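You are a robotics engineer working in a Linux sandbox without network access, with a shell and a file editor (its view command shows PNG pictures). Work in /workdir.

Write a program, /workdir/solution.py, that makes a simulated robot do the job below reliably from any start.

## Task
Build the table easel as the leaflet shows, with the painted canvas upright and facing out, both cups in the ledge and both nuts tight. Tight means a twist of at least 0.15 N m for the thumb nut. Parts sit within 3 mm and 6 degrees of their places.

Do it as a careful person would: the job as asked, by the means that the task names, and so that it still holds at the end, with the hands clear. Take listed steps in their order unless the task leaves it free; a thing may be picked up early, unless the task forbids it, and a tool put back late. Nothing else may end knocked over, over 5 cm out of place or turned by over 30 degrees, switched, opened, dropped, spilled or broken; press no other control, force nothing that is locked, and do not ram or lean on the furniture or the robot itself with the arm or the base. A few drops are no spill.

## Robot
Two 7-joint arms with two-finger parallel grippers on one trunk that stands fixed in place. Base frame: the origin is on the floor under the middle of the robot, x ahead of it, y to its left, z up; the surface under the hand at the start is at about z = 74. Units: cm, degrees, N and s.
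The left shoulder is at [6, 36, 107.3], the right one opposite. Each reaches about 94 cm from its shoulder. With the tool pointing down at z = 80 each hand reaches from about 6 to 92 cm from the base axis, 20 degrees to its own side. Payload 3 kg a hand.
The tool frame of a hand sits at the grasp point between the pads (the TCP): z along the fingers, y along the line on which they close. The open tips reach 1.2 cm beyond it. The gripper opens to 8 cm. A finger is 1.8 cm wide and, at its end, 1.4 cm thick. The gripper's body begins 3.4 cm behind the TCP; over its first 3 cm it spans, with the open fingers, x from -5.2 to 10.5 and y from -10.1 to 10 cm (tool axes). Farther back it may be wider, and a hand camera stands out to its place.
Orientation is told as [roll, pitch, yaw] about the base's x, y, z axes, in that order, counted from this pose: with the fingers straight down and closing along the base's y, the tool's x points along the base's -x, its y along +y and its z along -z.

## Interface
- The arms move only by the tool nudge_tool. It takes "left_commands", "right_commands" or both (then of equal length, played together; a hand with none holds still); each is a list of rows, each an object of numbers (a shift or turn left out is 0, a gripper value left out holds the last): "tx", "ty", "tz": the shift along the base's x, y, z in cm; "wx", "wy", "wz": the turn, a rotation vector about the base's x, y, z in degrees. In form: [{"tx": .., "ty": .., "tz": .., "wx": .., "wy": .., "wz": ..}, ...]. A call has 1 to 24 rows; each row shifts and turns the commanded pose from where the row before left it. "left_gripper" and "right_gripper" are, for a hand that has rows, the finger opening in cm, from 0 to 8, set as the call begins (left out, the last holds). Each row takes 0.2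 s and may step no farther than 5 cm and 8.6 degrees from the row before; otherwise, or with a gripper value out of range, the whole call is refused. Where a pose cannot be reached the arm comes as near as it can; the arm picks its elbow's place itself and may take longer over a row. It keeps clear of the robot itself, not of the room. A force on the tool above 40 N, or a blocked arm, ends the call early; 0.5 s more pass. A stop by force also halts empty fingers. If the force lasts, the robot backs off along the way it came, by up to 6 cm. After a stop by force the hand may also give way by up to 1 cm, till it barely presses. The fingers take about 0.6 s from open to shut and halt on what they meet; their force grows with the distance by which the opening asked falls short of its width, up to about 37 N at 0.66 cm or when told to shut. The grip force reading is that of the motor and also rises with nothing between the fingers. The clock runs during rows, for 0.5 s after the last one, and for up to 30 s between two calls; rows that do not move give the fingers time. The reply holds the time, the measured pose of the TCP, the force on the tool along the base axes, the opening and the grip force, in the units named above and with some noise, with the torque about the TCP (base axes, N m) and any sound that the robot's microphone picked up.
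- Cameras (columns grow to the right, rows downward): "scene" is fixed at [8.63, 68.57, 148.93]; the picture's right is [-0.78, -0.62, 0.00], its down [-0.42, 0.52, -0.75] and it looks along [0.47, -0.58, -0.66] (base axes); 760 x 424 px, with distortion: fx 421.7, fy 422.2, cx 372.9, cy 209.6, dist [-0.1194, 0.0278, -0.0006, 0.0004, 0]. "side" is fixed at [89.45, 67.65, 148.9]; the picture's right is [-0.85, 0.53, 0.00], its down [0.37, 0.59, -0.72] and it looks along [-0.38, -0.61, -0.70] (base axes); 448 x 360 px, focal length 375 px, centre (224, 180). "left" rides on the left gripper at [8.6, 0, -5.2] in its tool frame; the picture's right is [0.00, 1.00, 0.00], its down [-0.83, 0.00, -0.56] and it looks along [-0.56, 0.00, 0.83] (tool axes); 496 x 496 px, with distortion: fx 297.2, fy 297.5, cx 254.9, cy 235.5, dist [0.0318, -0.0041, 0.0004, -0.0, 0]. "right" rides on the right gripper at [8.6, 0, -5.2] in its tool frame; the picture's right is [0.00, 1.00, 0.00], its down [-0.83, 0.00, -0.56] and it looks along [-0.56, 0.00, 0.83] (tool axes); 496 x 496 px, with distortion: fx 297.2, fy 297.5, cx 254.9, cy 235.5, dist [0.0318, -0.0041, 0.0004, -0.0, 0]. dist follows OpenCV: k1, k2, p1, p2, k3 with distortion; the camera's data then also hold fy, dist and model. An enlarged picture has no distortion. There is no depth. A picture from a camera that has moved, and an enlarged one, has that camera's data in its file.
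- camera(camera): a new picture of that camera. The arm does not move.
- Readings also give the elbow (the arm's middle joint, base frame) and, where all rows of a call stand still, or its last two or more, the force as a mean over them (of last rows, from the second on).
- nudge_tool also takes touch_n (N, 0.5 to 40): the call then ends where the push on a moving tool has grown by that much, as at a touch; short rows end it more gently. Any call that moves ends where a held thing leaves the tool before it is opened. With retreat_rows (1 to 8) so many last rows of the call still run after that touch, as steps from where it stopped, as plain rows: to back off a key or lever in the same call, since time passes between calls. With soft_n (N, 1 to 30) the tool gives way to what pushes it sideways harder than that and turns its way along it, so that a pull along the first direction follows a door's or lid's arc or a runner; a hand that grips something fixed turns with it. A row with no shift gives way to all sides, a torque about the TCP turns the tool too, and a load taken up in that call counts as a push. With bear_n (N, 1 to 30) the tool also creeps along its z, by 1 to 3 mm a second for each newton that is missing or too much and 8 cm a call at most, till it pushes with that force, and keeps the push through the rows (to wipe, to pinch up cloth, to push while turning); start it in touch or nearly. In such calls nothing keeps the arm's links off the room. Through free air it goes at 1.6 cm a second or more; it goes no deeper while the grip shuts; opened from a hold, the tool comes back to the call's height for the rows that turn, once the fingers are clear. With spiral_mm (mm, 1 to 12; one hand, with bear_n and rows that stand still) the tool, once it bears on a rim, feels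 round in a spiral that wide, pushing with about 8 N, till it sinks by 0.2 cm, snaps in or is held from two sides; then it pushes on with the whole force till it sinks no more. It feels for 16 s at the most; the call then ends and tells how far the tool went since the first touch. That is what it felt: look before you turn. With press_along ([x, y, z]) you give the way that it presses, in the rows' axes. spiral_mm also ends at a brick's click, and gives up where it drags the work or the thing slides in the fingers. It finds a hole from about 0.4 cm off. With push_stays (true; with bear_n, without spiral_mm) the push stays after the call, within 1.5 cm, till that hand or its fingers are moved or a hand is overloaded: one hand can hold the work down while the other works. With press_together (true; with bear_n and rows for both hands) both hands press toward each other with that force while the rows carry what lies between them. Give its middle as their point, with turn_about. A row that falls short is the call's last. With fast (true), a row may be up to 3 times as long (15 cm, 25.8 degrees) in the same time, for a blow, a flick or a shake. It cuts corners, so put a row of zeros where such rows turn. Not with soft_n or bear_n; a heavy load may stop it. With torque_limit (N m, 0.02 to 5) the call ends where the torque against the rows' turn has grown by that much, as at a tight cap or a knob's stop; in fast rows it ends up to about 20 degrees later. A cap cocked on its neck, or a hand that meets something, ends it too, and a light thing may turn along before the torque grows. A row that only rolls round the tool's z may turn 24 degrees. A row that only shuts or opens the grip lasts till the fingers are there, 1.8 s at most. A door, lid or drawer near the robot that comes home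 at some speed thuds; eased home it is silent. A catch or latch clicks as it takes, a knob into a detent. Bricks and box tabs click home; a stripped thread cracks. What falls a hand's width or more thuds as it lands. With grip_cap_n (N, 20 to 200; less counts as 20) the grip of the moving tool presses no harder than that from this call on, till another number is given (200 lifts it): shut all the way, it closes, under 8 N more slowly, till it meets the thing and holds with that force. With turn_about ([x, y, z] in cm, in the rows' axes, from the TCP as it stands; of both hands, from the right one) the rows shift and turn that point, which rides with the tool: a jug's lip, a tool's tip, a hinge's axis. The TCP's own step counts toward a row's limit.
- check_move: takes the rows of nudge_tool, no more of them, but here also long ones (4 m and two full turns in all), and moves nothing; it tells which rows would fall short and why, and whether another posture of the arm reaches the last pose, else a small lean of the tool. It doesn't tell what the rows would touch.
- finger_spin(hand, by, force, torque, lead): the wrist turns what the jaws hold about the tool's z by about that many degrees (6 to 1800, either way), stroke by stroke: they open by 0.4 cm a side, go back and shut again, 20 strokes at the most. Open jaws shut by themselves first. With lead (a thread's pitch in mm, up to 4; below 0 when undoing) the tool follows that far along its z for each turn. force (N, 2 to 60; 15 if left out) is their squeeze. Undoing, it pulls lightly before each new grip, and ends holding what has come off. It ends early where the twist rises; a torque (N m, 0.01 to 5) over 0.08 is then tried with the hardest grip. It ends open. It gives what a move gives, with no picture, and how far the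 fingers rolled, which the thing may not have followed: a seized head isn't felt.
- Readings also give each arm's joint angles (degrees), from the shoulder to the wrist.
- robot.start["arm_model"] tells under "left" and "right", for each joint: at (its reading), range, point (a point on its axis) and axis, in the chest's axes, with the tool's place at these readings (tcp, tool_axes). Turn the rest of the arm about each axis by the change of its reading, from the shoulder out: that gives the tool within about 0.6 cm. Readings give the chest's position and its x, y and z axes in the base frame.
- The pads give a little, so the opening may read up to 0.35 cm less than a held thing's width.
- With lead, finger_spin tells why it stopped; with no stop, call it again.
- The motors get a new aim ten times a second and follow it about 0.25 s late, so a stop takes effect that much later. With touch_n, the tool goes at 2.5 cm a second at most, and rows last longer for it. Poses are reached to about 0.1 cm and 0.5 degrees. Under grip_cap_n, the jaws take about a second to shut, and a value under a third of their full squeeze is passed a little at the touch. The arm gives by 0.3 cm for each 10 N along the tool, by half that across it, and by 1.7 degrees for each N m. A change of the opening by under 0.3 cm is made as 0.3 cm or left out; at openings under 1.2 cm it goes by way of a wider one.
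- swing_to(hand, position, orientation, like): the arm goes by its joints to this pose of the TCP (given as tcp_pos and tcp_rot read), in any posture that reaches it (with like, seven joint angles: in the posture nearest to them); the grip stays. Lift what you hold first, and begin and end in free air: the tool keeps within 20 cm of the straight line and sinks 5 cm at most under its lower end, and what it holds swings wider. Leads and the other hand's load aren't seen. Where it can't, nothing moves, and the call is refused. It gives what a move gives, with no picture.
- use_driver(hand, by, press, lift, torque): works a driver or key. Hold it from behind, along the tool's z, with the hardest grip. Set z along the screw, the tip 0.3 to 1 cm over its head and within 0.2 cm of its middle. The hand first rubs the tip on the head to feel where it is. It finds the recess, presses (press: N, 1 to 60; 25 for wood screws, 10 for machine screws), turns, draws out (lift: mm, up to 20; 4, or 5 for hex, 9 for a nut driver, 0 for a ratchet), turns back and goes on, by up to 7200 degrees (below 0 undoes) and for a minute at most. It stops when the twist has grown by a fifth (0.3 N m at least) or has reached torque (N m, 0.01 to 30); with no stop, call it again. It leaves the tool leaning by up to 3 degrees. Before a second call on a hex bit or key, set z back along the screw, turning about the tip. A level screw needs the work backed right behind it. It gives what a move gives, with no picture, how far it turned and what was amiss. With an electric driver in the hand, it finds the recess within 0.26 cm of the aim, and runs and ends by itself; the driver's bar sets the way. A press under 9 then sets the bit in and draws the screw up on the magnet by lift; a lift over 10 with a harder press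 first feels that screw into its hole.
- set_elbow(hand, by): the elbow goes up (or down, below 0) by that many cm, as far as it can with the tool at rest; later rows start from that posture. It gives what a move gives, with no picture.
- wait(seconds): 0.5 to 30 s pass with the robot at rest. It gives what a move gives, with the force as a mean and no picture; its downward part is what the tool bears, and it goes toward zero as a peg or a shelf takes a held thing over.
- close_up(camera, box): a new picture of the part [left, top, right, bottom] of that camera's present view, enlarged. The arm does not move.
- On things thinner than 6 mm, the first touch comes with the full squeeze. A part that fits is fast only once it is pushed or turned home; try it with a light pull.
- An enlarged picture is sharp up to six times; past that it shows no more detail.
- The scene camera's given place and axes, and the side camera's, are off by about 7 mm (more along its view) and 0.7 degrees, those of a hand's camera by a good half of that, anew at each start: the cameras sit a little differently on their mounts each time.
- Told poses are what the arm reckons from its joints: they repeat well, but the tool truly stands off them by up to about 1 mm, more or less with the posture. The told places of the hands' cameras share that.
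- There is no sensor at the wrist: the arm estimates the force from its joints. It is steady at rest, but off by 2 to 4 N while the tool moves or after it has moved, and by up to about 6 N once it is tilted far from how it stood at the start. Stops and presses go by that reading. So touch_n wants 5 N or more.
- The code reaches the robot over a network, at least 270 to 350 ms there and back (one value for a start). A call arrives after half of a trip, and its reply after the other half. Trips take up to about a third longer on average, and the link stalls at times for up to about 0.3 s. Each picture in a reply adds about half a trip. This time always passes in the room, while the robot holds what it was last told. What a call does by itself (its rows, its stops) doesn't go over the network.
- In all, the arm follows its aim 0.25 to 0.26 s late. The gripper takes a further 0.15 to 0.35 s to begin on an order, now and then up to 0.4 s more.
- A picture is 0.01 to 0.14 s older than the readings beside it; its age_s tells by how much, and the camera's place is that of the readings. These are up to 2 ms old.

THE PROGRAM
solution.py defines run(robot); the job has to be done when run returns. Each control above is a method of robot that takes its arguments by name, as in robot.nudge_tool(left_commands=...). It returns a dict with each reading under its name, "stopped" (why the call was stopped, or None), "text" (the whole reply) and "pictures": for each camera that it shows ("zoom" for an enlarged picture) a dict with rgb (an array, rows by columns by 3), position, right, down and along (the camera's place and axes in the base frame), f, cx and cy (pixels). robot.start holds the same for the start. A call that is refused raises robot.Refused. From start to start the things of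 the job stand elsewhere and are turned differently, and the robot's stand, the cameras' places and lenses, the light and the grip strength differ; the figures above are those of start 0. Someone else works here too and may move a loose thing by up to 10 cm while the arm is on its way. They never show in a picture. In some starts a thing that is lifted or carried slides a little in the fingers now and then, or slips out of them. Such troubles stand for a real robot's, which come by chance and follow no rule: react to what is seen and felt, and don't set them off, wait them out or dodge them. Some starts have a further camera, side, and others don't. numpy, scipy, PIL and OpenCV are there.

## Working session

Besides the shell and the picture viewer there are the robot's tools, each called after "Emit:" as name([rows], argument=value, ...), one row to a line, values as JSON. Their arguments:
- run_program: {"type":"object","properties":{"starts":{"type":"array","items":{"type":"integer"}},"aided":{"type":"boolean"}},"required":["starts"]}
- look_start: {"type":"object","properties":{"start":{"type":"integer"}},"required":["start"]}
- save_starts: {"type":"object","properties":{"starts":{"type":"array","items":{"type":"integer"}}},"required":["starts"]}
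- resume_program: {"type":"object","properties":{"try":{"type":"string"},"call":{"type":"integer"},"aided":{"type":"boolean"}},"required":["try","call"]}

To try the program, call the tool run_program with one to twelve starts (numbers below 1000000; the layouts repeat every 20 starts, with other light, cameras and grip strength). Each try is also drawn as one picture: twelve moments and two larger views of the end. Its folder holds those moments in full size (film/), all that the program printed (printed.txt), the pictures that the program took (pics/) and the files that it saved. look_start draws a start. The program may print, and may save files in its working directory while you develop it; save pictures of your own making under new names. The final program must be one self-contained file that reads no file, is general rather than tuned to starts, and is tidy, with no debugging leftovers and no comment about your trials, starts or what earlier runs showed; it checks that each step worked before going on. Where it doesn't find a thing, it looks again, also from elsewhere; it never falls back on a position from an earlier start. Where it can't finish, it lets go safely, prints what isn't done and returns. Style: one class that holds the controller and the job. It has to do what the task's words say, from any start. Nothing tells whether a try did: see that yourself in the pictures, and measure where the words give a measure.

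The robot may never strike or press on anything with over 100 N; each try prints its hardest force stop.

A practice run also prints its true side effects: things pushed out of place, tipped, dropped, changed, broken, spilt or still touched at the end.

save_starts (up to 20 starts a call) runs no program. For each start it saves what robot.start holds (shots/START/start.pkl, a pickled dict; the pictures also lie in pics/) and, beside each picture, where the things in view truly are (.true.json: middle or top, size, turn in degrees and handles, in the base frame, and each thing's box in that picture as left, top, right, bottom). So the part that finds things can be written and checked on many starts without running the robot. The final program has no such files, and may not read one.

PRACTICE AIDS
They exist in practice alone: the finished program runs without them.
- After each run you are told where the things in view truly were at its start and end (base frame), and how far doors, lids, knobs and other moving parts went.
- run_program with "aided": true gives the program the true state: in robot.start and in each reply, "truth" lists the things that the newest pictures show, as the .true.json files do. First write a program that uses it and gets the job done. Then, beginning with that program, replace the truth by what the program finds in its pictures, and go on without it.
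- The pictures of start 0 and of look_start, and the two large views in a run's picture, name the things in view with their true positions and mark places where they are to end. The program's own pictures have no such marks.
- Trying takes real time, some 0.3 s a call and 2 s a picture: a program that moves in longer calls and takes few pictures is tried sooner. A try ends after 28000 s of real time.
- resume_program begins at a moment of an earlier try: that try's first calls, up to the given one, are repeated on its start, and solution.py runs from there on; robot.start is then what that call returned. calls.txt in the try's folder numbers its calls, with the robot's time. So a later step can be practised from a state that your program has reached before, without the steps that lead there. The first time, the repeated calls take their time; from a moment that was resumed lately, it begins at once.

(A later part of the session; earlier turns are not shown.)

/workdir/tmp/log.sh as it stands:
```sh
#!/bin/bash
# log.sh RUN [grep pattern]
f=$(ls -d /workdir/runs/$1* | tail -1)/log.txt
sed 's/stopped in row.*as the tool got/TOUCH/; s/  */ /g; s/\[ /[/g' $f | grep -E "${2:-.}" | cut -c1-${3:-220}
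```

```bash
cd /workdir; for s in 190 191 183 194; do echo "=== $s"; bash tmp/log.sh 039_start$s . 200 | grep -v "== " | head -90; done
```

```text
=== 190
[22] fit board@None v19 sup [0.86 0.43 0.87 0.53 0.77 0.27] n=210 d [-0.06 -0.15 -0.05] [0. 0. 0.3] sd [0.02 0.03 0.02]
[22] fit board@None v19 sup [0.87 0.84 0.87 0.84 0.91 0.23] n=263 d [0.04 0.13 -0.55] [0. -0. 0.3] sd [0.02 0.02 0.03]
[123] fit cup@None v117 sup [0.62 0.46 0.62] n=174 d [-0.18 0.01 0.05] [-0. -0. 0.1] sd [0.01 0.02 0.04]
[180] fit upright@None v169 sup [0.66 0.73 0.47] n=183 d [-0.01 0.03 -0.06] [0.1 -0.5 -0. ] sd [0.02 0.03 0.03]
Trouble: the left hand has no viewpoint.
[198] free_hands
[218] fit brace@None v218 sup [0.42 0.75 0.67] n=189 d [0.05 -0.04 -0.04] [0.3 0.4 -0.7] sd [0.01 0.03 0.04]
[218] fit cup@None v218 sup [0.55 0.73 0.45] n=164 d [-0.15 0.04 0.03] [-0. 0.2 0.3] sd [0.02 0.02 0.04]
[253] missing ['cup']
[273] fit nut@None v267 sup [0.88 0.32 0.86] n=281 d [0.06 -0.06 -0.04] [-0.6 -0.1 -0.1] sd [0.01 0.02 0.04]
[273] fit cup@None v267 sup [0.64 0.42 0.63] n=145 d [-0.24 0.03 -0. ] [-0.1 1. -0.4] sd [0.01 0.03 0.04]
[395] fit upright@None v384 sup [0.69 0.69 0.48] n=184 d [-0.02 0.03 -0.08] [0.3 -0.3 -0.1] sd [0.02 0.03 0.04]
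Trouble: the left hand has no viewpoint.
[406] free_hands
[428] fit nut@None v422 sup [0.9 0.78 0.37] n=277 d [0.03 -0.01 -0. ] [-0.5 0.3 -0.2] sd [0.02 0.02 0.04]
[428] fit cup@None v411 sup [0.59 0. 0.53] n=97 d [0.01 -0.01 0.03] [0. -0.1 -0.7] sd [0.02 0.03 0.04]
[469] missing ['cup']
[491] fit nut@None v485 sup [0.88 0.49 0.81] n=298 d [0.01 -0.04 0.02] [-0.4 0.1 -0. ] sd [0.01 0.02 0.04]
[491] fit cup@None v491 sup [0.66 0.63 0.36] n=141 d [-0.18 0.04 0.04] [-0. 0.7 -0.3] sd [0.02 0.03 0.04]
[550] fit cup@None v544 sup [0.54 0.34 0.55] n=144 d [-0.17 0.02 0.07] [-0. 0.2 -0.3] sd [0.02 0.03 0.04]
[607] fit upright@None v596 sup [0.68 0.66 0.43] n=175 d [-0.01 0.01 -0.05] [0.3 -0.3 0. ] sd [0.02 0.03 0.03]
[607] fit cup@None v590 sup [0.58 0.5 0.55] n=148 d [-0.09 0.02 0.05] [0. -0. -0.4] sd [0.01 0.03 0.04]
Trouble: the left hand has no viewpoint.
[618] free_hands
[640] fit cup@None v640 sup [0.65 0.61 0.36] n=138 d [-0.17 0.08 0.02] [-0. 0.9 -0.4] sd [0.02 0.02 0.04]
[674] missing ['cup']
[695] fit nut@None v689 sup [0.9 0.48 0.95] n=318 d [0.04 -0.04 -0. ] [-0.4 0. -0. ] sd [0.01 0.02 0.04]
[695] fit cup@None v689 sup [0.65 0.38 0.59] n=139 d [-0.23 0.05 0.01] [-0. 1. -0.9] sd [0.01 0.03 0.04]
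[752] fit cup@None v746 sup [0.56 0.36 0.53] n=147 d [-0.19 0. 0.07] [-0. 0.1 -0.9] sd [0.02 0.03 0.04]
[810] fit upright@None v799 sup [0.65 0.69 0.48] n=176 d [-0.01 0.07 -0.07] [-0.1 -0.5 -0. ] sd [0.02 0.03 0.03]
[810] fit nut@None v796 sup [0.86 0.64 0.34] n=249 d [0.15 -0.11 0.01] [0.4 -0.3 0.1] sd [0.02 0.02 0.03]
Trouble: the left hand has no viewpoint.
[829] free_hands
[851] fit upright@None v840 sup [0.64 0.73 0.44] n=176 d [-0.02 0.04 -0.03] [0. -0.5 0. ] sd [0.02 0.03 0.04]
Trouble: the left hand has no viewpoint.
[870] free_hands
[892] fit upright@None v878 sup [0.82 0.77 0. ] n=171 d [-0.02 0. -0.04] [0.8 0. -0.1] sd [0.03 0.04 0.04]
[892] fit nut@None v886 sup [0.82 0.86 0.46] n=293 d [0.01 -0. -0.01] [0.3 0.3 0.2] sd [0.01 0.02 0.04]
[892] fit cup@None v886 sup [0.56 0.48 0.59] n=167 d [-0.19 0.02 0.06] [0. -0.1 -0.4] sd [0.01 0.02 0.04]
[925] missing ['cup']
[947] fit nut@None v941 sup [0.88 0.32 0.71] n=260 d [0. -0.02 -0. ] [-0.1 0.1 -0.1] sd [0.01 0.02 0.04]
[947] fit cup@None v947 sup [0.65 0.66 0.32] n=140 d [-0.15 0.02 0.01] [-0. 0.6 -0.4] sd [0.02 0.03 0.04]
[1004] fit cup@None v998 sup [0.53 0.46 0.55] n=158 d [-0.19 0.01 0.06] [0. 0.1 -0.2] sd [0.02 0.03 0.04]
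[1059] fit upright@None v1048 sup [0.7 0.69 0.47] n=184 d [-0.01 0.04 -0.07] [0.1 -0.4 -0. ] sd [0.02 0.03 0.03]
Trouble: the left hand has no viewpoint.
[1070] free_hands
ne 2128, in free_hands
 if self.troubles > CFG.get('tries', 99): raise Enough('dev: enough')
 ^^^^^^^^^^^^^^^^^^^^^^^^^^^
<run_path>.Enough: dev: enough
=== 191
[23] fit board@None v20 sup [0.41 0.38 0.47 0.53 0.6 0.42] n=126 d [0.07 0.07 0.02] [-0. -0. -0.1] sd [0.02 0.02 0.02]
[23] fit board@None v20 sup [0.18 0.22 0.33 0.81 0.77 0.78] n=142 d [-0.09 0.1 0.02] [-0. -0. -0.5] sd [0.02 0.02 0.02]
[41] fit rail@None v41 sup [0.29 0.61 0.38 0.48 0.29] n=124 d [0.11 -0.59 -0.22] [-0.1 2. -0. ] sd [0.02 0.04 0.13]
Trouble: the views of the rail disagree.
[41] free_hands
[68] fit base@None v53 sup [0.89 0.28 0.94] n=578 d [0.05 0. -0.05] [-0. -0.1 0. ] sd [0.01 0.01 0.02]
[68] fit rail@None v53 sup [0.74 0.75 0.15] n=95 d [0.06 0.07 -0.04] [-0.4 -2.1 -0.1] sd [0.02 0.07 0.04]
[85] fit rail@None v85 sup [0.53 0.28 0.35 0.88 0.27] n=140 d [-0.16 -0.36 -0.64] [0.1 -5.7 0.7] sd [0.03 0.03 0.14]
Trouble: the views of the rail disagree.
[85] free_hands
[109] fit rail@None v98 sup [0.2 0. 0.03] n=22 d [-0.05 -0.01 0. ] [0.1 -0.4 0.5] sd [0.05 0.07 0.05]
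[144] fit board@None v106 sup [0.33 0.5 0.5 0.46 0.46 0.25] n=113 d [-0.24 0.03 -0.02] [-0. 0. -0.7] sd [0.03 0.02 0.02]
[144] fit board@None v106 sup [0.53 0.78 0.66 0.6 0.64 0.47] n=151 d [-0.92 0.04 -0.01] [-0. 0. -1.1] sd [0.02 0.02 0.02]
[161] missing []
[161] board [47.1 22.1 74.4]; leaflet [80.8 9.1 87.2]; canvas [58.4 0. 82.4]; base [54.2 23.1 76.2]; ledge [55.2 47.3 75.8]; rail [50.2 0.5 75.8]; upright [35.4 47.7 75.8]; upright [40.4 47.7 75.8]; s
[161] take nut right at [43.3 8.5 76.4] z [-0. 0. -1.] x [-0.86 -0.51 0. ]
[164] fit nut@None v164 sup [0.31] n=42 d [0.11 0.11 -0.16] [0.5 -1. 2.9] sd [0.02 0.01 0.03]
[170] nudge_tool right {} -> stopped in row 4 (right hand): the held thing left the tool; the commanded pose is now the measured one F [-2.7, -1.1, -0.6] at [43.29 8.6 80.49] op 0.0
Trouble: the right hand was stopped (stopped in row 4 (right hand): the held thing left the tool; the commanded pose is now the measured one).
[170] free_hands
[193] fit upright@None v179 sup [0.82 0.62 0. ] n=125 d [0.03 -0. -0.02] [0. 0.7 -0. ] sd [0.03 0.04 0.04]
[193] fit brace@None v193 sup [0.93 0. 0.61] n=114 d [-0.02 -0.02 -0.01] [0.1 0.3 -0.1] sd [0.02 0.02 0.04]
[193] fit cup@None v187 sup [0.55 0.47 0. ] n=118 d [-0.14 0.03 -0.02] [0. -1.2 0. ] sd [0.04 0.04 0.05]
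[193] missing []
[193] take nut right at [43.6 8.3 76.3] z [0. 0. -1.] x [0.89 0.46 0. ]
[210] nudge_tool right {'touch_n': 5} -> TOUCH F [-1.1, -1.4, 3.2] at [44.82 -13.88 76.53] op 2.36
[212] take base right at [54.2 23.1 76.4] z [-0. 0. -1.] x [-0.07 -1. -0. ]
[228] nudge_tool right {'touch_n': 5} -> TOUCH F [-2.0, -0.6, -1.1] at [51.7 24.98 76.51] op 3.19
[236] take stretcher left at [44.6 47.9 76.6] z [-0.01 -0.57 -0.82] x [-0.01 -0.82 0.57]
[250] take stretcher right at [50.3 -4.5 108.5] z [-0.25 0.7 -0.67] x [0.53 -0.48 -0.7 ]
[278] nudge_tool right {'touch_n': 8} -> TOUCH F [-1.1, -2.9, 1.7] at [44.08 25.03 78.82] op 1.74
[283] inspect stretcher [0.08 0.02 0.2 ] [0.2 -1.1 0.2]
[286] take upright left at [35.4 50.2 76.5] z [0. 0.5 -0.87] x [0.01 0.87 0.5 ]
[315] inspect upright [0.05 -0.01 -0.03] [0.2 -0. 0.1]
[315] take upright left at [40.4 50.2 76.5] z [0. 0.5 -0.87] x [0.01 0.87 0.5 ]
[340] nudge_tool left {'touch_n': 8} -> TOUCH F [-0.2, -0.3, -2.0] at [52.71 30.9 85.64] op 1.77
[345] inspect upright [0. 0.01 -0.05] [0.2 0. -0.4]
[345] take brace left at [36.1 -14.1 76.4] z [-0. -0.21 -0.98] x [0.01 0.98 -0.21]
[359] take brace right at [49.8 4.9 108.9] z [-0.29 0.77 -0.57] x [0.94 0.11 -0.33]
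[394] inspect brace [0.03 0.15 -0.07] [-0.4 0.1 -0.3]
[398] take brace left at [36.2 -6.4 76.4] z [-0. -0.21 -0.98] x [0.01 0.98 -0.21]
[412] take brace right at [49.9 5. 108.9] z [-0.3 0.76 -0.57] x [0.93 0.11 -0.34]
[441] nudge_tool right {'touch_n': 8} -> TOUCH F [-0.7, -2.0, 1.6] at [48.53 31.1 80.4 ] op 1.36
[446] inspect brace [-0.05 0.15 -0.05] [-0.2 -0. -0.5]
[446] take brace right at [36.4 8.9 76.4] z [-0. -0.21 -0.98] x [0.01 0.98 -0.21]
[462] take brace left at [50.6 -3.1 102.6] z [-0.26 -0.77 -0.59] x [-0.86 -0.1 0.5 ]
[489] nudge_tool left {'touch_n': 8} -> TOUCH F [-0.6, -0.4, -1.0] at [55.13 18.86 80.29] op 1.36
[494] inspect brace [0.01 -0.06 -0.03] [-0. 0.3 0.4]
[497] take brace right at [36.2 1.3 76.4] z [-0. 0. -1.] x [-0.02 -1. -0. ]
[513] nudge_tool right {'touch_n': 5} -> TOUCH F [-0.3, -1.4, 2.8] at [37.8 4.08 76.53] op 4.25
[515] take brace right at [37.9 4.1 76.4] z [-0.21 0. -0.98] x [0.98 -0.02 -0.21]
[519] fit brace@None v519 sup [0.46] n=43 d [0.07 -0.08 0.08] [-0.2 1.8 0. ] sd [0.02 0. 0.01]
[530] take brace left at [50.7 -2.8 102.5] z [-0.25 -0.78 -0.58] x [-0.85 -0.1 0.51]
[558] nudge_tool left {'touch_n': 8} -> TOUCH F [0.4, 1.6, -0.4] at [55.24 30.81 80.37] op 1.36
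[563] inspect brace [0.03 -0.05 -0. ] [0. -0.1 0. ]
[563] take ledge left at [55.3 57.9 76.6] z [-0. -0.42 -0.91] x [0.01 0.91 -0.42]
[572] nudge_tool left {} -> stopped in row 5 (left hand): the held thing left the tool; the commanded pose is now the measured one F [0.1, 0.7, -0.8] at [55.43 57.8 80.76] op 0.0
Trouble: the left hand was stopped (stopped in row 5 (left hand): the held thing left the tool; the commanded pose is now the measured one).
[572] free_hands
[594] fit nut@None v594 sup [0.94 0.82 0.31] n=277 d [-0.03 -0.05 -0.02] [0.2 -0.7 -0.1] sd [0.02 0.02 0.04]
[594] fit cup@None v588 sup [0.44 0.55 0. ] n=114 d [-0.11 0.01 -0.02] [0. -1. -0.] sd [0.04 0.04 0.05]
[594] missing []
[596] take ledge left at [55.4 58.1 76.7] z [0. -0.42 -0.91] x [-0. 0.91 -0.42]
[606] fit ledge@left v606 sup [0.33] n=14 d [-0.04 -0.03 -0.02] [0.3 0. -0.2] sd [0.01 0.01 0.01]
[609] fit ledge@left v609 sup [0.38] n=10 d [0.31 0. 0.54] [-0.1 2.6 0. ] sd [0.02 0.01 0.05]
[613] fit upright@base v613 sup [0.56 0.44] n=40 d [-0.07 -0.01 -0.07] [0.1 -0.1 -0.1] sd [0.1 0.04 0.04]
[615] fit upright@base v615 sup [0.56 0.44 0.62] n=52 d [-0.06 -0.03 -0.07] [0.2 -0.1 -0. ] sd [0.1 0.04 0.03]
[635] inspect ledge [-0.06 -0.07 -0.01] [0. 0.1 -0.6]
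[635] take canvas left at [58.4 1.5 88.8] z [-0. 0. -1.] x [0. 1. 0.]
[664] inspect canvas [-0.05 -0.01 -0.05] [-0.2 0.2 -0. ]
[666] take rail right at [50.2 0.5 76.4] z [-0. -0. -1.] x [-0. -1. 0.]
[679] UPSET rail 67
Trouble: upset.
[680] free_hands
[704] fit nut@None v704 sup [0.95 0.84 0.32] n=282 d [-0.04 -0.03 -0.03] [0.2 -0.6 -0.1] sd [0.02 0.02 0.04]
[704] fit cup@None v698 sup [0.53 0.53 0.45] n=166 d [-0.26 0.04 -0.04] [0. -1.5 -0.2] sd [0.03 0.03 0.04]
[704] missing []
[705] inspect canvas [0.09 0.05 -0.04] [-0. -0.1 0.2]
[705] take rail right at [51.3 -1.4 76.4] z [0. 0. -1.] x [-0.02 -1. -0. ]
[721] fit easel@None v721 sup [0.75 0. 0.8 ] n=83 d [0.2 -0.01 0.03] [-0.1 -0.2 -0.1] sd [0.02 0.01 0.04]
[721] fit easel@None v721 sup [0.75 0. 0.79] n=82 d [0.2 -0.01 0.03] [-0.1 -0.2 -0.1] sd [0.02 0.01 0.04]
[721] fit upright@base v721 sup [0.86 0. 0.64] n=74 d [0.04 -0.04 0.01] [0.1 0. -0.1] sd [0.02 0.05 0.04]
[721] fit upright@base v721 sup [0. 0.79 0.75] n=57 d [0.06 -0.06 -0. ] [0.1 0.2 0.1] sd [0.06 0.05 0.04]
[726] fit easel@None v726 sup [0.75 0. 0.85 0. 0. 0.83] n=162 d [-0.01 0.03 -0.02] [-0.1 -0.2 -0. ] sd [0.01 0.01 0.03]
[726] fit easel@None v726 sup [0.75 0. 0.85 0. 0. 0.83] n=162 d [-0.01 0.03 -0.02] [-0.1 -0.2 -0. ] sd [0.01 0.01 0.03]
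[726] fit upright@base v726 sup [0.87 0. 0.66 0.81 0. 0.56] n=129 d [0.05 -0.03 -0. ] [-0. 0.1 -0.1] sd [0.02 0.04 0.03]
[726] fit upright@base v726 sup [0. 0.78 0.76 0. 0. 0. ] n=52 d [0.06 -0.03 -0. ] [-0. 0.2 0.2] sd [0.07 0.06 0.04]
[728] fit easel@None v728 sup [0.75 0. 0.8 0. 0. 0.83 0.86] n=260 d [-0.01 -0.04 0.01] [-0.2 -0.3 0. ] sd [0.01 0.01 0.02]
[728] fit easel@None v728 sup [0.75 0. 0.8 0. 0. 0.83 0.86] n=260 d [-0.01 -0.04 0.01] [-0.2 -0.3 0. ] sd [0.01 0.01 0.02]
[728] fit upright@base v728 sup [0.87 0. 0.66 0.82 0. 0.53 0.5 ] n=132 d [0.02 0.02 -0.03] [0. 0.1 -0.1] sd [0.03 0.03 0.03]
=== 183
[76] board [46.7 7.6 74.4]; leaflet [84.4 2.9 87.2]; canvas [57.7 -14.7 82.4]; base [57.7 8.7 76.1]; ledge [53.9 32.9 75.8]; rail [49.5 -14. 75.8]; upright [40.4 33.4 75.7]; upright [35.4 33.5 75.7]; 
[78] take nut left at [41.6 -3.9 76.3] z [0. -0. -1.] x [1. -0.01 0. ]
[95] nudge_tool left {'touch_n': 5} -> TOUCH F [1.2, 1.0, 1.9] at [42.36 -8.27 76.42] op 2.35
[101] take base right at [57.7 8.7 76.3] z [-0. -0. -1.] x [-0.04 -1. 0. ]
[118] nudge_tool right {'touch_n': 5} -> TOUCH F [-0.9, -1.1, 1.2] at [51.38 10.38 76.54] op 3.2
[126] take stretcher left at [44.4 25.9 76.5] z [0.01 0.42 -0.91] x [0.02 0.91 0.42]
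[140] take stretcher right at [50.4 -4.7 102.7] z [-0.36 0.71 -0.61] x [-0.92 -0.39 0.1 ]
[153] fit stretcher@right v153 sup [0.49] n=32 d [0.07 0.03 -0.12] [-0.1 1. -0.1] sd [0.01 0.01 0.02]
[156] text: ["right joints allow a turn about the tool's z of: [160.0, -170.0]", 'heard: thud']
[157] DROP stretcher [47.2 0.1 97.3] on base [10.3 -3.8 22.5]
Trouble: the right hand did not arrive (the held thing left the tool).
[157] free_hands
[179] fit upright@None v165 sup [0.83 0.81 0. ] n=177 d [0. -0.01 -0.07] [0.5 0.7 -0.1] sd [0.03 0.04 0.04]
[179] fit brace@None v176 sup [0.85 0.6 0. ] n=100 d [-0.03 -0.09 0.02] [0.2 0.5 -0.3] sd [0.04 0.04 0.05]
[179] fit brace@None v179 sup [0.89 0.67 0.48] n=163 d [-0.02 -0.01 0.01] [0.8 0.6 -0.4] sd [0.02 0.02 0.04]
[179] fit brace@None v179 sup [0.8 0. 0.56] n=97 d [-0.05 -0.12 0.03] [-0.1 -0.1 -0.8] sd [0.02 0.03 0.04]
[179] fit brace@None v179 sup [0.67 0. 0.3 ] n=75 d [0. -0.04 0.02] [0.1 -0.1 -0.6] sd [0.05 0.04 0.05]
[179] fit nut@None v179 sup [0.95 0.49 0.31] n=234 d [-0.09 -0.16 0.07] [0.4 0. 0.1] sd [0.02 0.02 0.04]
[179] fit nut@None v176 sup [0.97 0.84 0.23] n=274 d [-0.01 -0.03 0.04] [0.4 -0.2 -0. ] sd [0.02 0.02 0.04]
[179] fit cup@None v179 sup [0.35 0.41 0. ] n=71 d [0.02 -0.11 0.06] [-0.8 0.1 1. ] sd [0.04 0.04 0.05]
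[179] missing []
[181] take nut left at [42.3 -8.3 76.3] z [0. -0. -1.] x [0.51 0.86 0. ]
[198] nudge_tool left {'touch_n': 5} -> TOUCH F [0.4, -0.8, 2.3] at [43.77 -28.32 76.41] op 2.4
[200] take stretcher left at [45.8 -4.6 77.1] z [0.01 0.02 -1. ] x [1. -0.09 0.01]
[203] fit stretcher@None v203 sup [0.25] n=12 d [-0.02 0.02 0.01] [1.3 -0.4 -2. ] sd [0.5 0.03 0.09]
[217] take stretcher left at [45.5 37.6 77.1] z [0. -0. -1.] x [0.11 0.99 -0. ]
[220] fit stretcher@None v220 sup [0.46] n=30 d [0.05 0.06 -0.36] [-0.2 -0. 0. ] sd [0.02 0.01 0.06]
[240] nudge_tool left {'touch_n': 8} -> TOUCH F [0.0, -2.1, 1.0] at [43.47 10.51 78.77] op 1.75
[245] inspect stretcher [-0.06 -0.02 0.17] [0.1 0.6 0. ]
[245] take upright left at [35.4 36. 76.5] z [0.01 0.5 -0.87] x [0.02 0.87 0.5 ]
[258] text: ["left joints allow a turn about the tool's z of: [170.0, -230.0]", 'heard: thud']
[259] DROP upright [35.5 33.4 85.1] on base [-22.7 -16.3 10.2]
Trouble: the left hand did not arrive (the held thing left the tool).
[259] free_hands
[281] fit brace@None v278 sup [0.87 0.59 0. ] n=103 d [-0.02 -0.09 0.03] [0.2 0.5 -0.2] sd [0.04 0.04 0.05]
[281] fit brace@None v270 sup [0.89 0.46 0.68] n=164 d [0.03 0.01 -0.02] [0.6 0.6 -0.4] sd [0.01 0.02 0.04]
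[281] fit brace@None v281 sup [0.8 0. 0.55] n=98 d [-0.05 -0.12 0.04] [-0.1 -0.1 -0.6] sd [0.02 0.03 0.04]
[281] fit brace@None v281 sup [0.64 0. 0.35] n=73 d [0.03 -0.07 0.02] [0.1 -0.2 -0.9] sd [0.04 0.04 0.05]
[281] fit nut@None v281 sup [0.98 0.4 0.32] n=223 d [-0.08 -0.16 0.06] [0.3 -0.4 -0. ] sd [0.02 0.02 0.04]
[281] fit cup@None v281 sup [0.35 0.36 0. ] n=65 d [0.05 -0.12 0.06] [-0.8 0.1 1.2] sd [0.04 0.04 0.05]
[281] missing []
[283] take upright left at [35.8 35.9 76.4] z [0.02 0.5 -0.87] x [0.04 0.86 0.5 ]
[311] inspect upright [0.01 0.01 -0.02] [-0. 0.3 -1. ]
[311] take upright left at [40.5 35.9 76.5] z [0.01 0.5 -0.87] x [0.02 0.87 0.5 ]
[325] DROP upright [47.6 24.2 88.7] on base [-13.7 -3.9 13.8]
Trouble: the left hand did not arrive (the held thing left the tool).
[325] free_hands
[350] fit brace@None v347 sup [0.84 0.6 0. ] n=108 d [-0.01 -0.07 0.02] [0.2 0.4 -0.4] sd [0.04 0.04 0.05]
[350] fit brace@None v338 sup [0.91 0.48 0.69] n=168 d [0.04 0.01 -0.01] [0.7 0.7 -0.5] sd [0.01 0.02 0.04]
[350] fit brace@None v350 sup [0.78 0. 0.57] n=99 d [-0.02 -0.13 0.03] [-0. -0.1 -0.7] sd [0.02 0.03 0.04]
[350] fit brace@None v350 sup [0.66 0. 0.31] n=79 d [-0.01 -0.05 0.03] [0.2 -0.2 -0.9] sd [0.03 0.04 0.04]
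[350] fit nut@None v350 sup [0.98 0.26 0.3 ] n=202 d [-0.05 -0.17 0.06] [-0.1 -0.9 0. ] sd [0.02 0.02 0.04]
[350] fit cup@None v350 sup [0.29 0.34 0. ] n=58 d [-0.03 -0.1 0.04] [-0.8 0.1 0.7] sd [0.04 0.04 0.05]
[350] missing []
[351] take upright right at [47.7 26.7 77.2] z [0.09 -0.15 -0.98] x [0.08 -0.98 0.16]
[365] take upright left at [52.3 -4.7 106.5] z [-0.35 -0.7 -0.62] x [0.9 -0.07 -0.42]
[392] nudge_tool left {'touch_n': 8} -> TOUCH F [0.2, 1.0, 1.9] at [51.99 16.46 85.41] op 1.77
[397] inspect upright [0.02 -0.04 0.02] [0. 0. -1.]
[397] take brace left at [35. -28.5 76.4] z [-0.01 -0.21 -0.98] x [0.03 0.98 -0.21]
[411] take brace right at [49.8 5. 109. ] z [-0.29 0.77 -0.57] x [0.94 0.11 -0.33]
[441] nudge_tool right {'touch_n': 8} -> TOUCH F [-3.0, 0.9, 3.2] at [47.9 4.44 81.34] op 1.38
[443] fit brace@right v443 sup [0.46] n=6 d [0.01 0. -0.01] [0.1 0.1 -0.1] sd [0.09 0.01 0.04]
[443] fit brace@right v443 sup [0.39] n=6 d [1.02 -0.03 -0.05] [-0.5 -3.1 0.7] sd [0.11 0.04 0.11]
[446] fit brace@base v446 sup [0.48] n=14 d [-0.01 0.15 -0.02] [-0. -0.5 0.2] sd [0.02 0.12 0.04]
[446] fit brace@base v446 sup [0.46] n=13 d [-0.01 0.15 -0.02] [-0. -0.5 0.2] sd [0.02 0.12 0.04]
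[449] fit brace@base v449 sup [0.45 0.84] n=47 d [-0.03 0.09 -0.1 ] [0.7 -0.1 0.2] sd [0.01 0.04 0.05]
[449] fit brace@base v449 sup [0.45 0.84] n=46 d [-0.03 0.09 -0.1 ] [0.7 -0.1 0.2] sd [0.01 0.04 0.05]
[449] fit brace@base v449 sup [0.43 0.86] n=47 d [-0. 0.01 -0.01] [0.2 0. 0. ] sd [0.01 0.03 0.04]
[449] inspect brace [-0.18 1.08 0.39] [2.3 0.8 3.8] [-0.03 0.11 -0.1 ] [0.7 -0.1 0.2]
[452] take brace left at [35.2 -20.7 76.4] z [-0.01 -0.21 -0.98] x [0.02 0.98 -0.21]
[463] fit brace@left v463 sup [0.4] n=35 d [0.2 0.05 -0.16] [-1. -0.2 -0.3] sd [0.02 0.01 0.01]
[466] take brace right at [49.7 5.1 109. ] z [-0.3 0.76 -0.58] x [0.93 0.11 -0.34]
[497] fit brace@right v497 sup [0.3] n=4 d [1.85 0.03 -0.64] [0.5 1. -1.1] sd [0.08 0.06 0.24]
[500] inspect brace [0.03 0.17 -0.06] [-0.2 -0.2 -0.6]
[504] take brace left at [35.4 -12.9 76.4] z [-0.01 -0.21 -0.98] x [0.04 0.98 -0.21]
[518] take brace right at [49.9 5.1 108.9] z [-0.29 0.76 -0.58] x [0.94 0.1 -0.34]
[551] inspect brace [-0.02 -0.07 -0.08] [0.6 0.2 -0.4]
[551] take brace right at [35.6 -5.2 76.4] z [-0. 0. -1.] x [-0.03 -1. -0. ]
[555] fit brace@None v555 sup [0.33] n=27 d [0.02 0.08 -0.09] [-0.1 -0.7 0.1] sd [0.01 0.01 0.03]
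[568] nudge_tool right {'touch_n': 5} -> TOUCH F [0.7, -0.9, 3.5] at [37.44 34.65 76.52] op 4.25
[570] take brace right at [37.4 34.7 76.4] z [-0. -0.05 -1. ] x [0.04 1. -0.05]
[574] fit brace@None v574 sup [0.29] n=27 d [0.1 -0.08 -0.16] [-0.5 -0.2 0.6] sd [0.01 0.03 0.04]
[585] take brace left at [50.6 -3.1 108.7] z [-0.26 -0.73 -0.63] x [-0.9 -0.06 0.44]
[612] nudge_tool left {'touch_n': 8} -> TOUCH F [-1.1, 1.7, 2.0] at [54.64 16.41 80.33] op 1.38
[617] inspect brace [-0. -0.04 -0.05] [0.6 0.1 0.2]
[617] take ledge left at [54.2 43.5 76.6] z [-0.01 -0.42 -0.91] x [0.02 0.91 -0.42]
[627] fit ledge@left v627 sup [0.28] n=11 d [-0.08 0.05 -0.04] [-0. -0.2 0.1] sd [0.01 0.01 0.01]
[630] UPSET ledge -48
Trouble: upset.
[631] free_hands
=== 194
[22] fit board@None v19 sup [0.8 0.95 0.84 0.83 0.75 0.26] n=194 d [-0.02 0.07 -0.04] [-0. 0. 0.1] sd [0.02 0.02 0.02]
[22] fit board@None v19 sup [0.8 0.95 0.84 0.83 0.74 0.26] n=194 d [-0.03 0.07 -0.04] [-0. 0. 0.1] sd [0.02 0.02 0.02]
[22] fit board@None v19 sup [0.81 0.95 0.84 0.82 0.75 0.26] n=194 d [-0.03 0.06 -0.18] [-0. -0. 0.1] sd [0.02 0.02 0.03]
[39] fit rail@None v39 sup [0.42 0.23 0.59 0.45 0.19] n=108 d [-0.26 -0.21 0.48] [-0.2 -8.5 0.3] sd [0.03 0.02 0.13]
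Trouble: the views of the rail disagree.
[39] free_hands
[64] fit rail@None v49 sup [0.54 0.54 0. ] n=41 d [-0.26 0.01 -0.02] [-0. -0.3 0.2] sd [0.04 0.09 0.05]
[112] missing []
[112] board [43.7 12.1 74.4]; leaflet [80.2 7.8 87.2]; canvas [54.6 -10.3 82.4]; base [45.7 12. 76.3]; ledge [59.6 41.2 75.9]; rail [46.3 -9.6 75.8]; upright [32.6 38.1 75.7]; upright [37.6 37.9 75.8]
[114] take nut left at [45.7 1.5 76.3] z [0. 0. -1.] x [0.01 1. 0. ]
[130] nudge_tool left {'touch_n': 5} -> TOUCH F [1.5, -1.2, -1.1] at [38.97 -13.69 76.63] op 2.4
[135] take base right at [45.7 12. 76.5] z [0. -0. -1.] x [-0.03 -1. 0. ]
[152] nudge_tool right {'touch_n': 5} -> TOUCH F [-0.1, -0.3, -2.0] at [48.28 14.94 76.52] op 3.2
[160] take stretcher left at [41.6 30.4 76.6] z [0.02 0.42 -0.91] x [0.03 0.91 0.42]
[163] fit stretcher@None v163 sup [0.] n=0 d [0. 0. 0.] [0. 0. 0.] sd 
[163] fit stretcher@None v163 sup [0.] n=0 d [0. 0. 0.] [0. 0. 0.] sd 
[163] fit stretcher@None v163 sup [0.16] n=21 d [-3.94 0.46 0.26] [-1.1 1.5 0.2] sd [0.03 0.23 0.19]
Trouble: the stretcher is not where it was expected.
[163] free_hands
[185] fit upright@None v171 sup [0.85 0.76 0. ] n=172 d [-0. -0.03 -0.01] [0.6 1.8 -0.1] sd [0.03 0.04 0.04]
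[185] fit upright@None v171 sup [0.76 0.67 0. ] n=136 d [0.01 0.01 -0.01] [-0.1 0.3 -0. ] sd [0.03 0.04 0.04]
[185] fit brace@None v185 sup [0.89 0.65 0. ] n=140 d [0.01 0.03 0.02] [0.1 0.5 -0.1] sd [0.03 0.04 0.04]
[185] fit brace@None v185 sup [0.75 0.67 0. ] n=140 d [0.01 0.02 0.01] [0.1 0.4 -0.1] sd [0.03 0.04 0.04]
[185] fit brace@None v174 sup [0.9 0. 0. ] n=76 d [-0. 0.02 -0.01] [-0.1 0.3 0.2] sd [0.05 0.05 0.05]
[185] fit brace@None v185 sup [0.72 0. 0. ] n=77 d [-0. 0.02 -0.03] [0. 0.1 -0.1] sd [0.05 0.05 0.05]
[185] fit cup@None v185 sup [0.79 0.45 0.45] n=176 d [-0.09 0.06 -0.05] [-0.1 -0.3 0. ] sd [0.02 0.03 0.04]
[185] missing []
[187] take stretcher left at [48.5 38.3 76.6] z [-0.04 -0.57 -0.82] x [-0.05 -0.82 0.57]
[201] take stretcher right at [49.9 -4.9 108.9] z [-0.25 0.7 -0.67] x [0.53 -0.48 -0.7 ]
[234] inspect stretcher [0.05 0. 0.08] [0. -0.2 0.3]
[238] take upright left at [37.7 40.4 76.5] z [0.02 0.5 -0.87] x [0.03 0.87 0.5 ]
[267] inspect upright [-0. -0.14 0.03] [-0. -0.1 0.6]
[270] take upright right at [32.7 40.6 76.5] z [0.02 0.5 -0.87] x [0.03 0.87 0.5 ]
[302] inspect upright [-0.03 0.01 -0.08] [-0.4 -0.2 0.1]
[306] take brace left at [31.8 -23.8 76.4] z [-0.01 -0.21 -0.98] x [0.04 0.98 -0.21]
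[320] take brace right at [49.8 5.1 108.9] z [-0.3 0.76 -0.58] x [0.93 0.11 -0.34]
[324] fit brace@left v324 sup [0.44] n=17 d [0.1 -0.34 0.06] [-1.7 -0.1 0.2] sd [0.08 0.01 0.1 ]
[349] nudge_tool right {'touch_n': 8} -> TOUCH F [-1.3, -0.6, 2.1] at [44.77 9.09 81.16] op 1.36
[354] inspect brace [0.06 0.03 0.01] [0.2 -0.1 -0. ]
[358] take brace left at [32.1 -16.1 76.4] z [-0.01 -0.21 -0.98] x [0.04 0.98 -0.21]
[372] take brace right at [49.9 5.1 108.9] z [-0.3 0.76 -0.57] x [0.93 0.11 -0.34]
[406] inspect brace [-0.04 0.22 -0.05] [-0.2 -0.1 -0. ]
[410] take brace left at [32.3 -8.4 76.4] z [-0.01 -0.21 -0.98] x [0.04 0.98 -0.21]
[424] take brace right at [49.8 5. 109. ] z [-0.3 0.76 -0.57] x [0.94 0.12 -0.33]
[458] inspect brace [-0.03 -0.03 -0.04] [0.6 0.1 0.1]
[459] take brace right at [32.6 -0.7 76.4] z [-0.01 -0.21 -0.98] x [0.04 0.98 -0.21]
[474] take brace left at [50.8 -3.2 108.4] z [-0.25 -0.77 -0.59] x [-0.86 -0.11 0.5 ]
[502] nudge_tool left {'touch_n': 8} -> TOUCH F [2.7, 0.8, 2.1] at [52. 20.7 80.44] op 1.36
[507] inspect brace [-0.03 -0.06 -0.03] [0.3 0.3 -0.3]
[508] take ledge left at [59.6 41.2 76.6] z [0. -0. -1.] x [-0.42 0.91 -0. ]
[522] text: ["left joints allow a turn about the tool's z of: [170.0, -220.0]", 'heard: thud']
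[522] UPSET ledge 50
Trouble: upset.
[523] free_hands
[549] fit nut@None v549 sup [1. 0. 0.92] n=250 d [-0.04 -0.07 -0.02] [-0.4 -0.3 -0.1] sd [0.02 0.02 0.04]
[549] fit cup@None v549 sup [0.75 0.49 0.5 ] n=182 d [-0.04 0.09 -0.09] [-0.1 -0.5 0.1] sd [0.02 0.03 0.04]
[549] fit cup@None v549 sup [0.61 0.8 0.46] n=248 d [0.07 -0.12 -0.05] [0.5 0.5 0. ] sd [0.01 0.03 0.04]
[549] missing []
[552] take ledge left at [61. 37.4 76.6] z [0. -0. -1.] x [-0.46 0.89 -0. ]
[568] nudge_tool left {'touch_n': 5} -> TOUCH F [2.1, 1.7, -1.0] at [48.27 43.95 76.61] op 5.56
[573] take ledge right at [35.3 37.2 76.7] z [0.37 0.19 -0.91] x [-0.81 -0.42 -0.42]
[599] nudge_tool right {'touch_n': 6} -> TOUCH F [-0.4, 1.8, -2.7] at [46.9 4.19 98.83] op 5.6
[615] inspect ledge [0.19 -0.02 -0.01] [0.1 -0.1 -0.7]
[616] take canvas right at [54.5 -11.8 88.8] z [-0. -0. -1.] x [-0.03 -1. 0. ]
[644] fit canvas@base v644 sup [0.32] n=9 d [-0.01 0.03 -0.07] [-0.3 -0.3 0. ] sd [0.1 0.1 0.09]
[644] inspect canvas [0.12 0.09 -0.03] [-0.8 -1. -1. ]
[646] take rail left at [46.3 -11.6 76.4] z [-0. 0. -1.] x [0.03 1. 0. ]
[660] UPSET rail 74
Trouble: upset.
[661] free_hands
[685] fit nut@None v685 sup [1. 0. 0.91] n=246 d [-0.02 -0.09 -0.02] [-0.3 -0.3 -0. ] sd [0.02 0.02 0.04]
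[685] fit cup@None v685 sup [0.12 0.07 0.2 ] n=50 d [-0.03 -0.03 0.02] [0.1 0.8 0.1] sd [0.02 0.04 0.04]
[685] fit cup@None v685 sup [0.54 0.71 0.38] n=217 d [0.03 -0.13 -0.07] [0.9 -0.7 -0.1] sd [0.02 0.03 0.04]
[691] missing []
[692] fit easel@None v692 sup [0] n=0 d [0. 0. 0.] [0. 0. 0.] sd 
[692] fit easel@None v692 sup [0] n=0 d [0. 0. 0.] [0. 0. 0.] sd 
[692] fit easel@None v692 sup [0] n=0 d [0. 0. 0.] [0. 0. 0.] sd 
[692] fit canvas@base v692 sup [0] n=0 d [0. 0. 0.] [0. 0. 0.] sd 
[692] fit canvas@base v692 sup [0] n=0 d [0. 0. 0.] [0. 0. 0.] sd 
[692] fit canvas@base v692 sup [0] n=0 d [0. 0. 0.] [0. 0. 0.] sd 
[692] fit canvas@base v692 sup [0] n=0 d [0. 0. 0.] [0. 0. 0.] sd 
[695] fit easel@None v695 sup [0. 0.84] n=174 d [0.05 -0.08 0.03] [0.1 0. -0.8] sd [0.01 0.01 0.01]
[695] fit easel@None v695 sup [0. 0.84] n=174 d [0.05 -0.08 0.03] [0.1 0. -0.8] sd [0.01 0.01 0.01]
[695] fit canvas@base v695 sup [0. 0.98] n=49 d [0.09 0.06 -0.1 ] [0.3 -0.2 -0.2] sd [0.01 0.01 0.01]
[695] fit canvas@base v695 sup [0. 0.98] n=49 d [0. 0. -0.] [0. -0. -0.] sd [0.01 0.01 0.01]
[695] inspect canvas [0. 0. 0.] [0. 0. 0.] [0.12 0.1 -0.1 ] [0.3 -0.2 -0.2]
[695] take rail right at [46.7 -14.4 76.4] z [0. -0. -1.] x [-0.4 0.92 -0. ]
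[712] fit easel@None v712 sup [0. 0. 0.92] n=24 d [0.04 -0.04 0.03] [-0. -0. -0.2] sd [0.09 0.02 0.08]
[712] fit easel@None v712 sup [0. 0. 0.92] n=24 d [0.04 -0.04 0.03] [-0. -0. -0.2] sd [0.09 0.02 0.08]
[712] fit upright@base v712 sup [0.76 0. 0.58] n=66 d [-0. -0.04 -0.03] [-0.6 0.5 0.3] sd [0.05 0.05 0.04]
```

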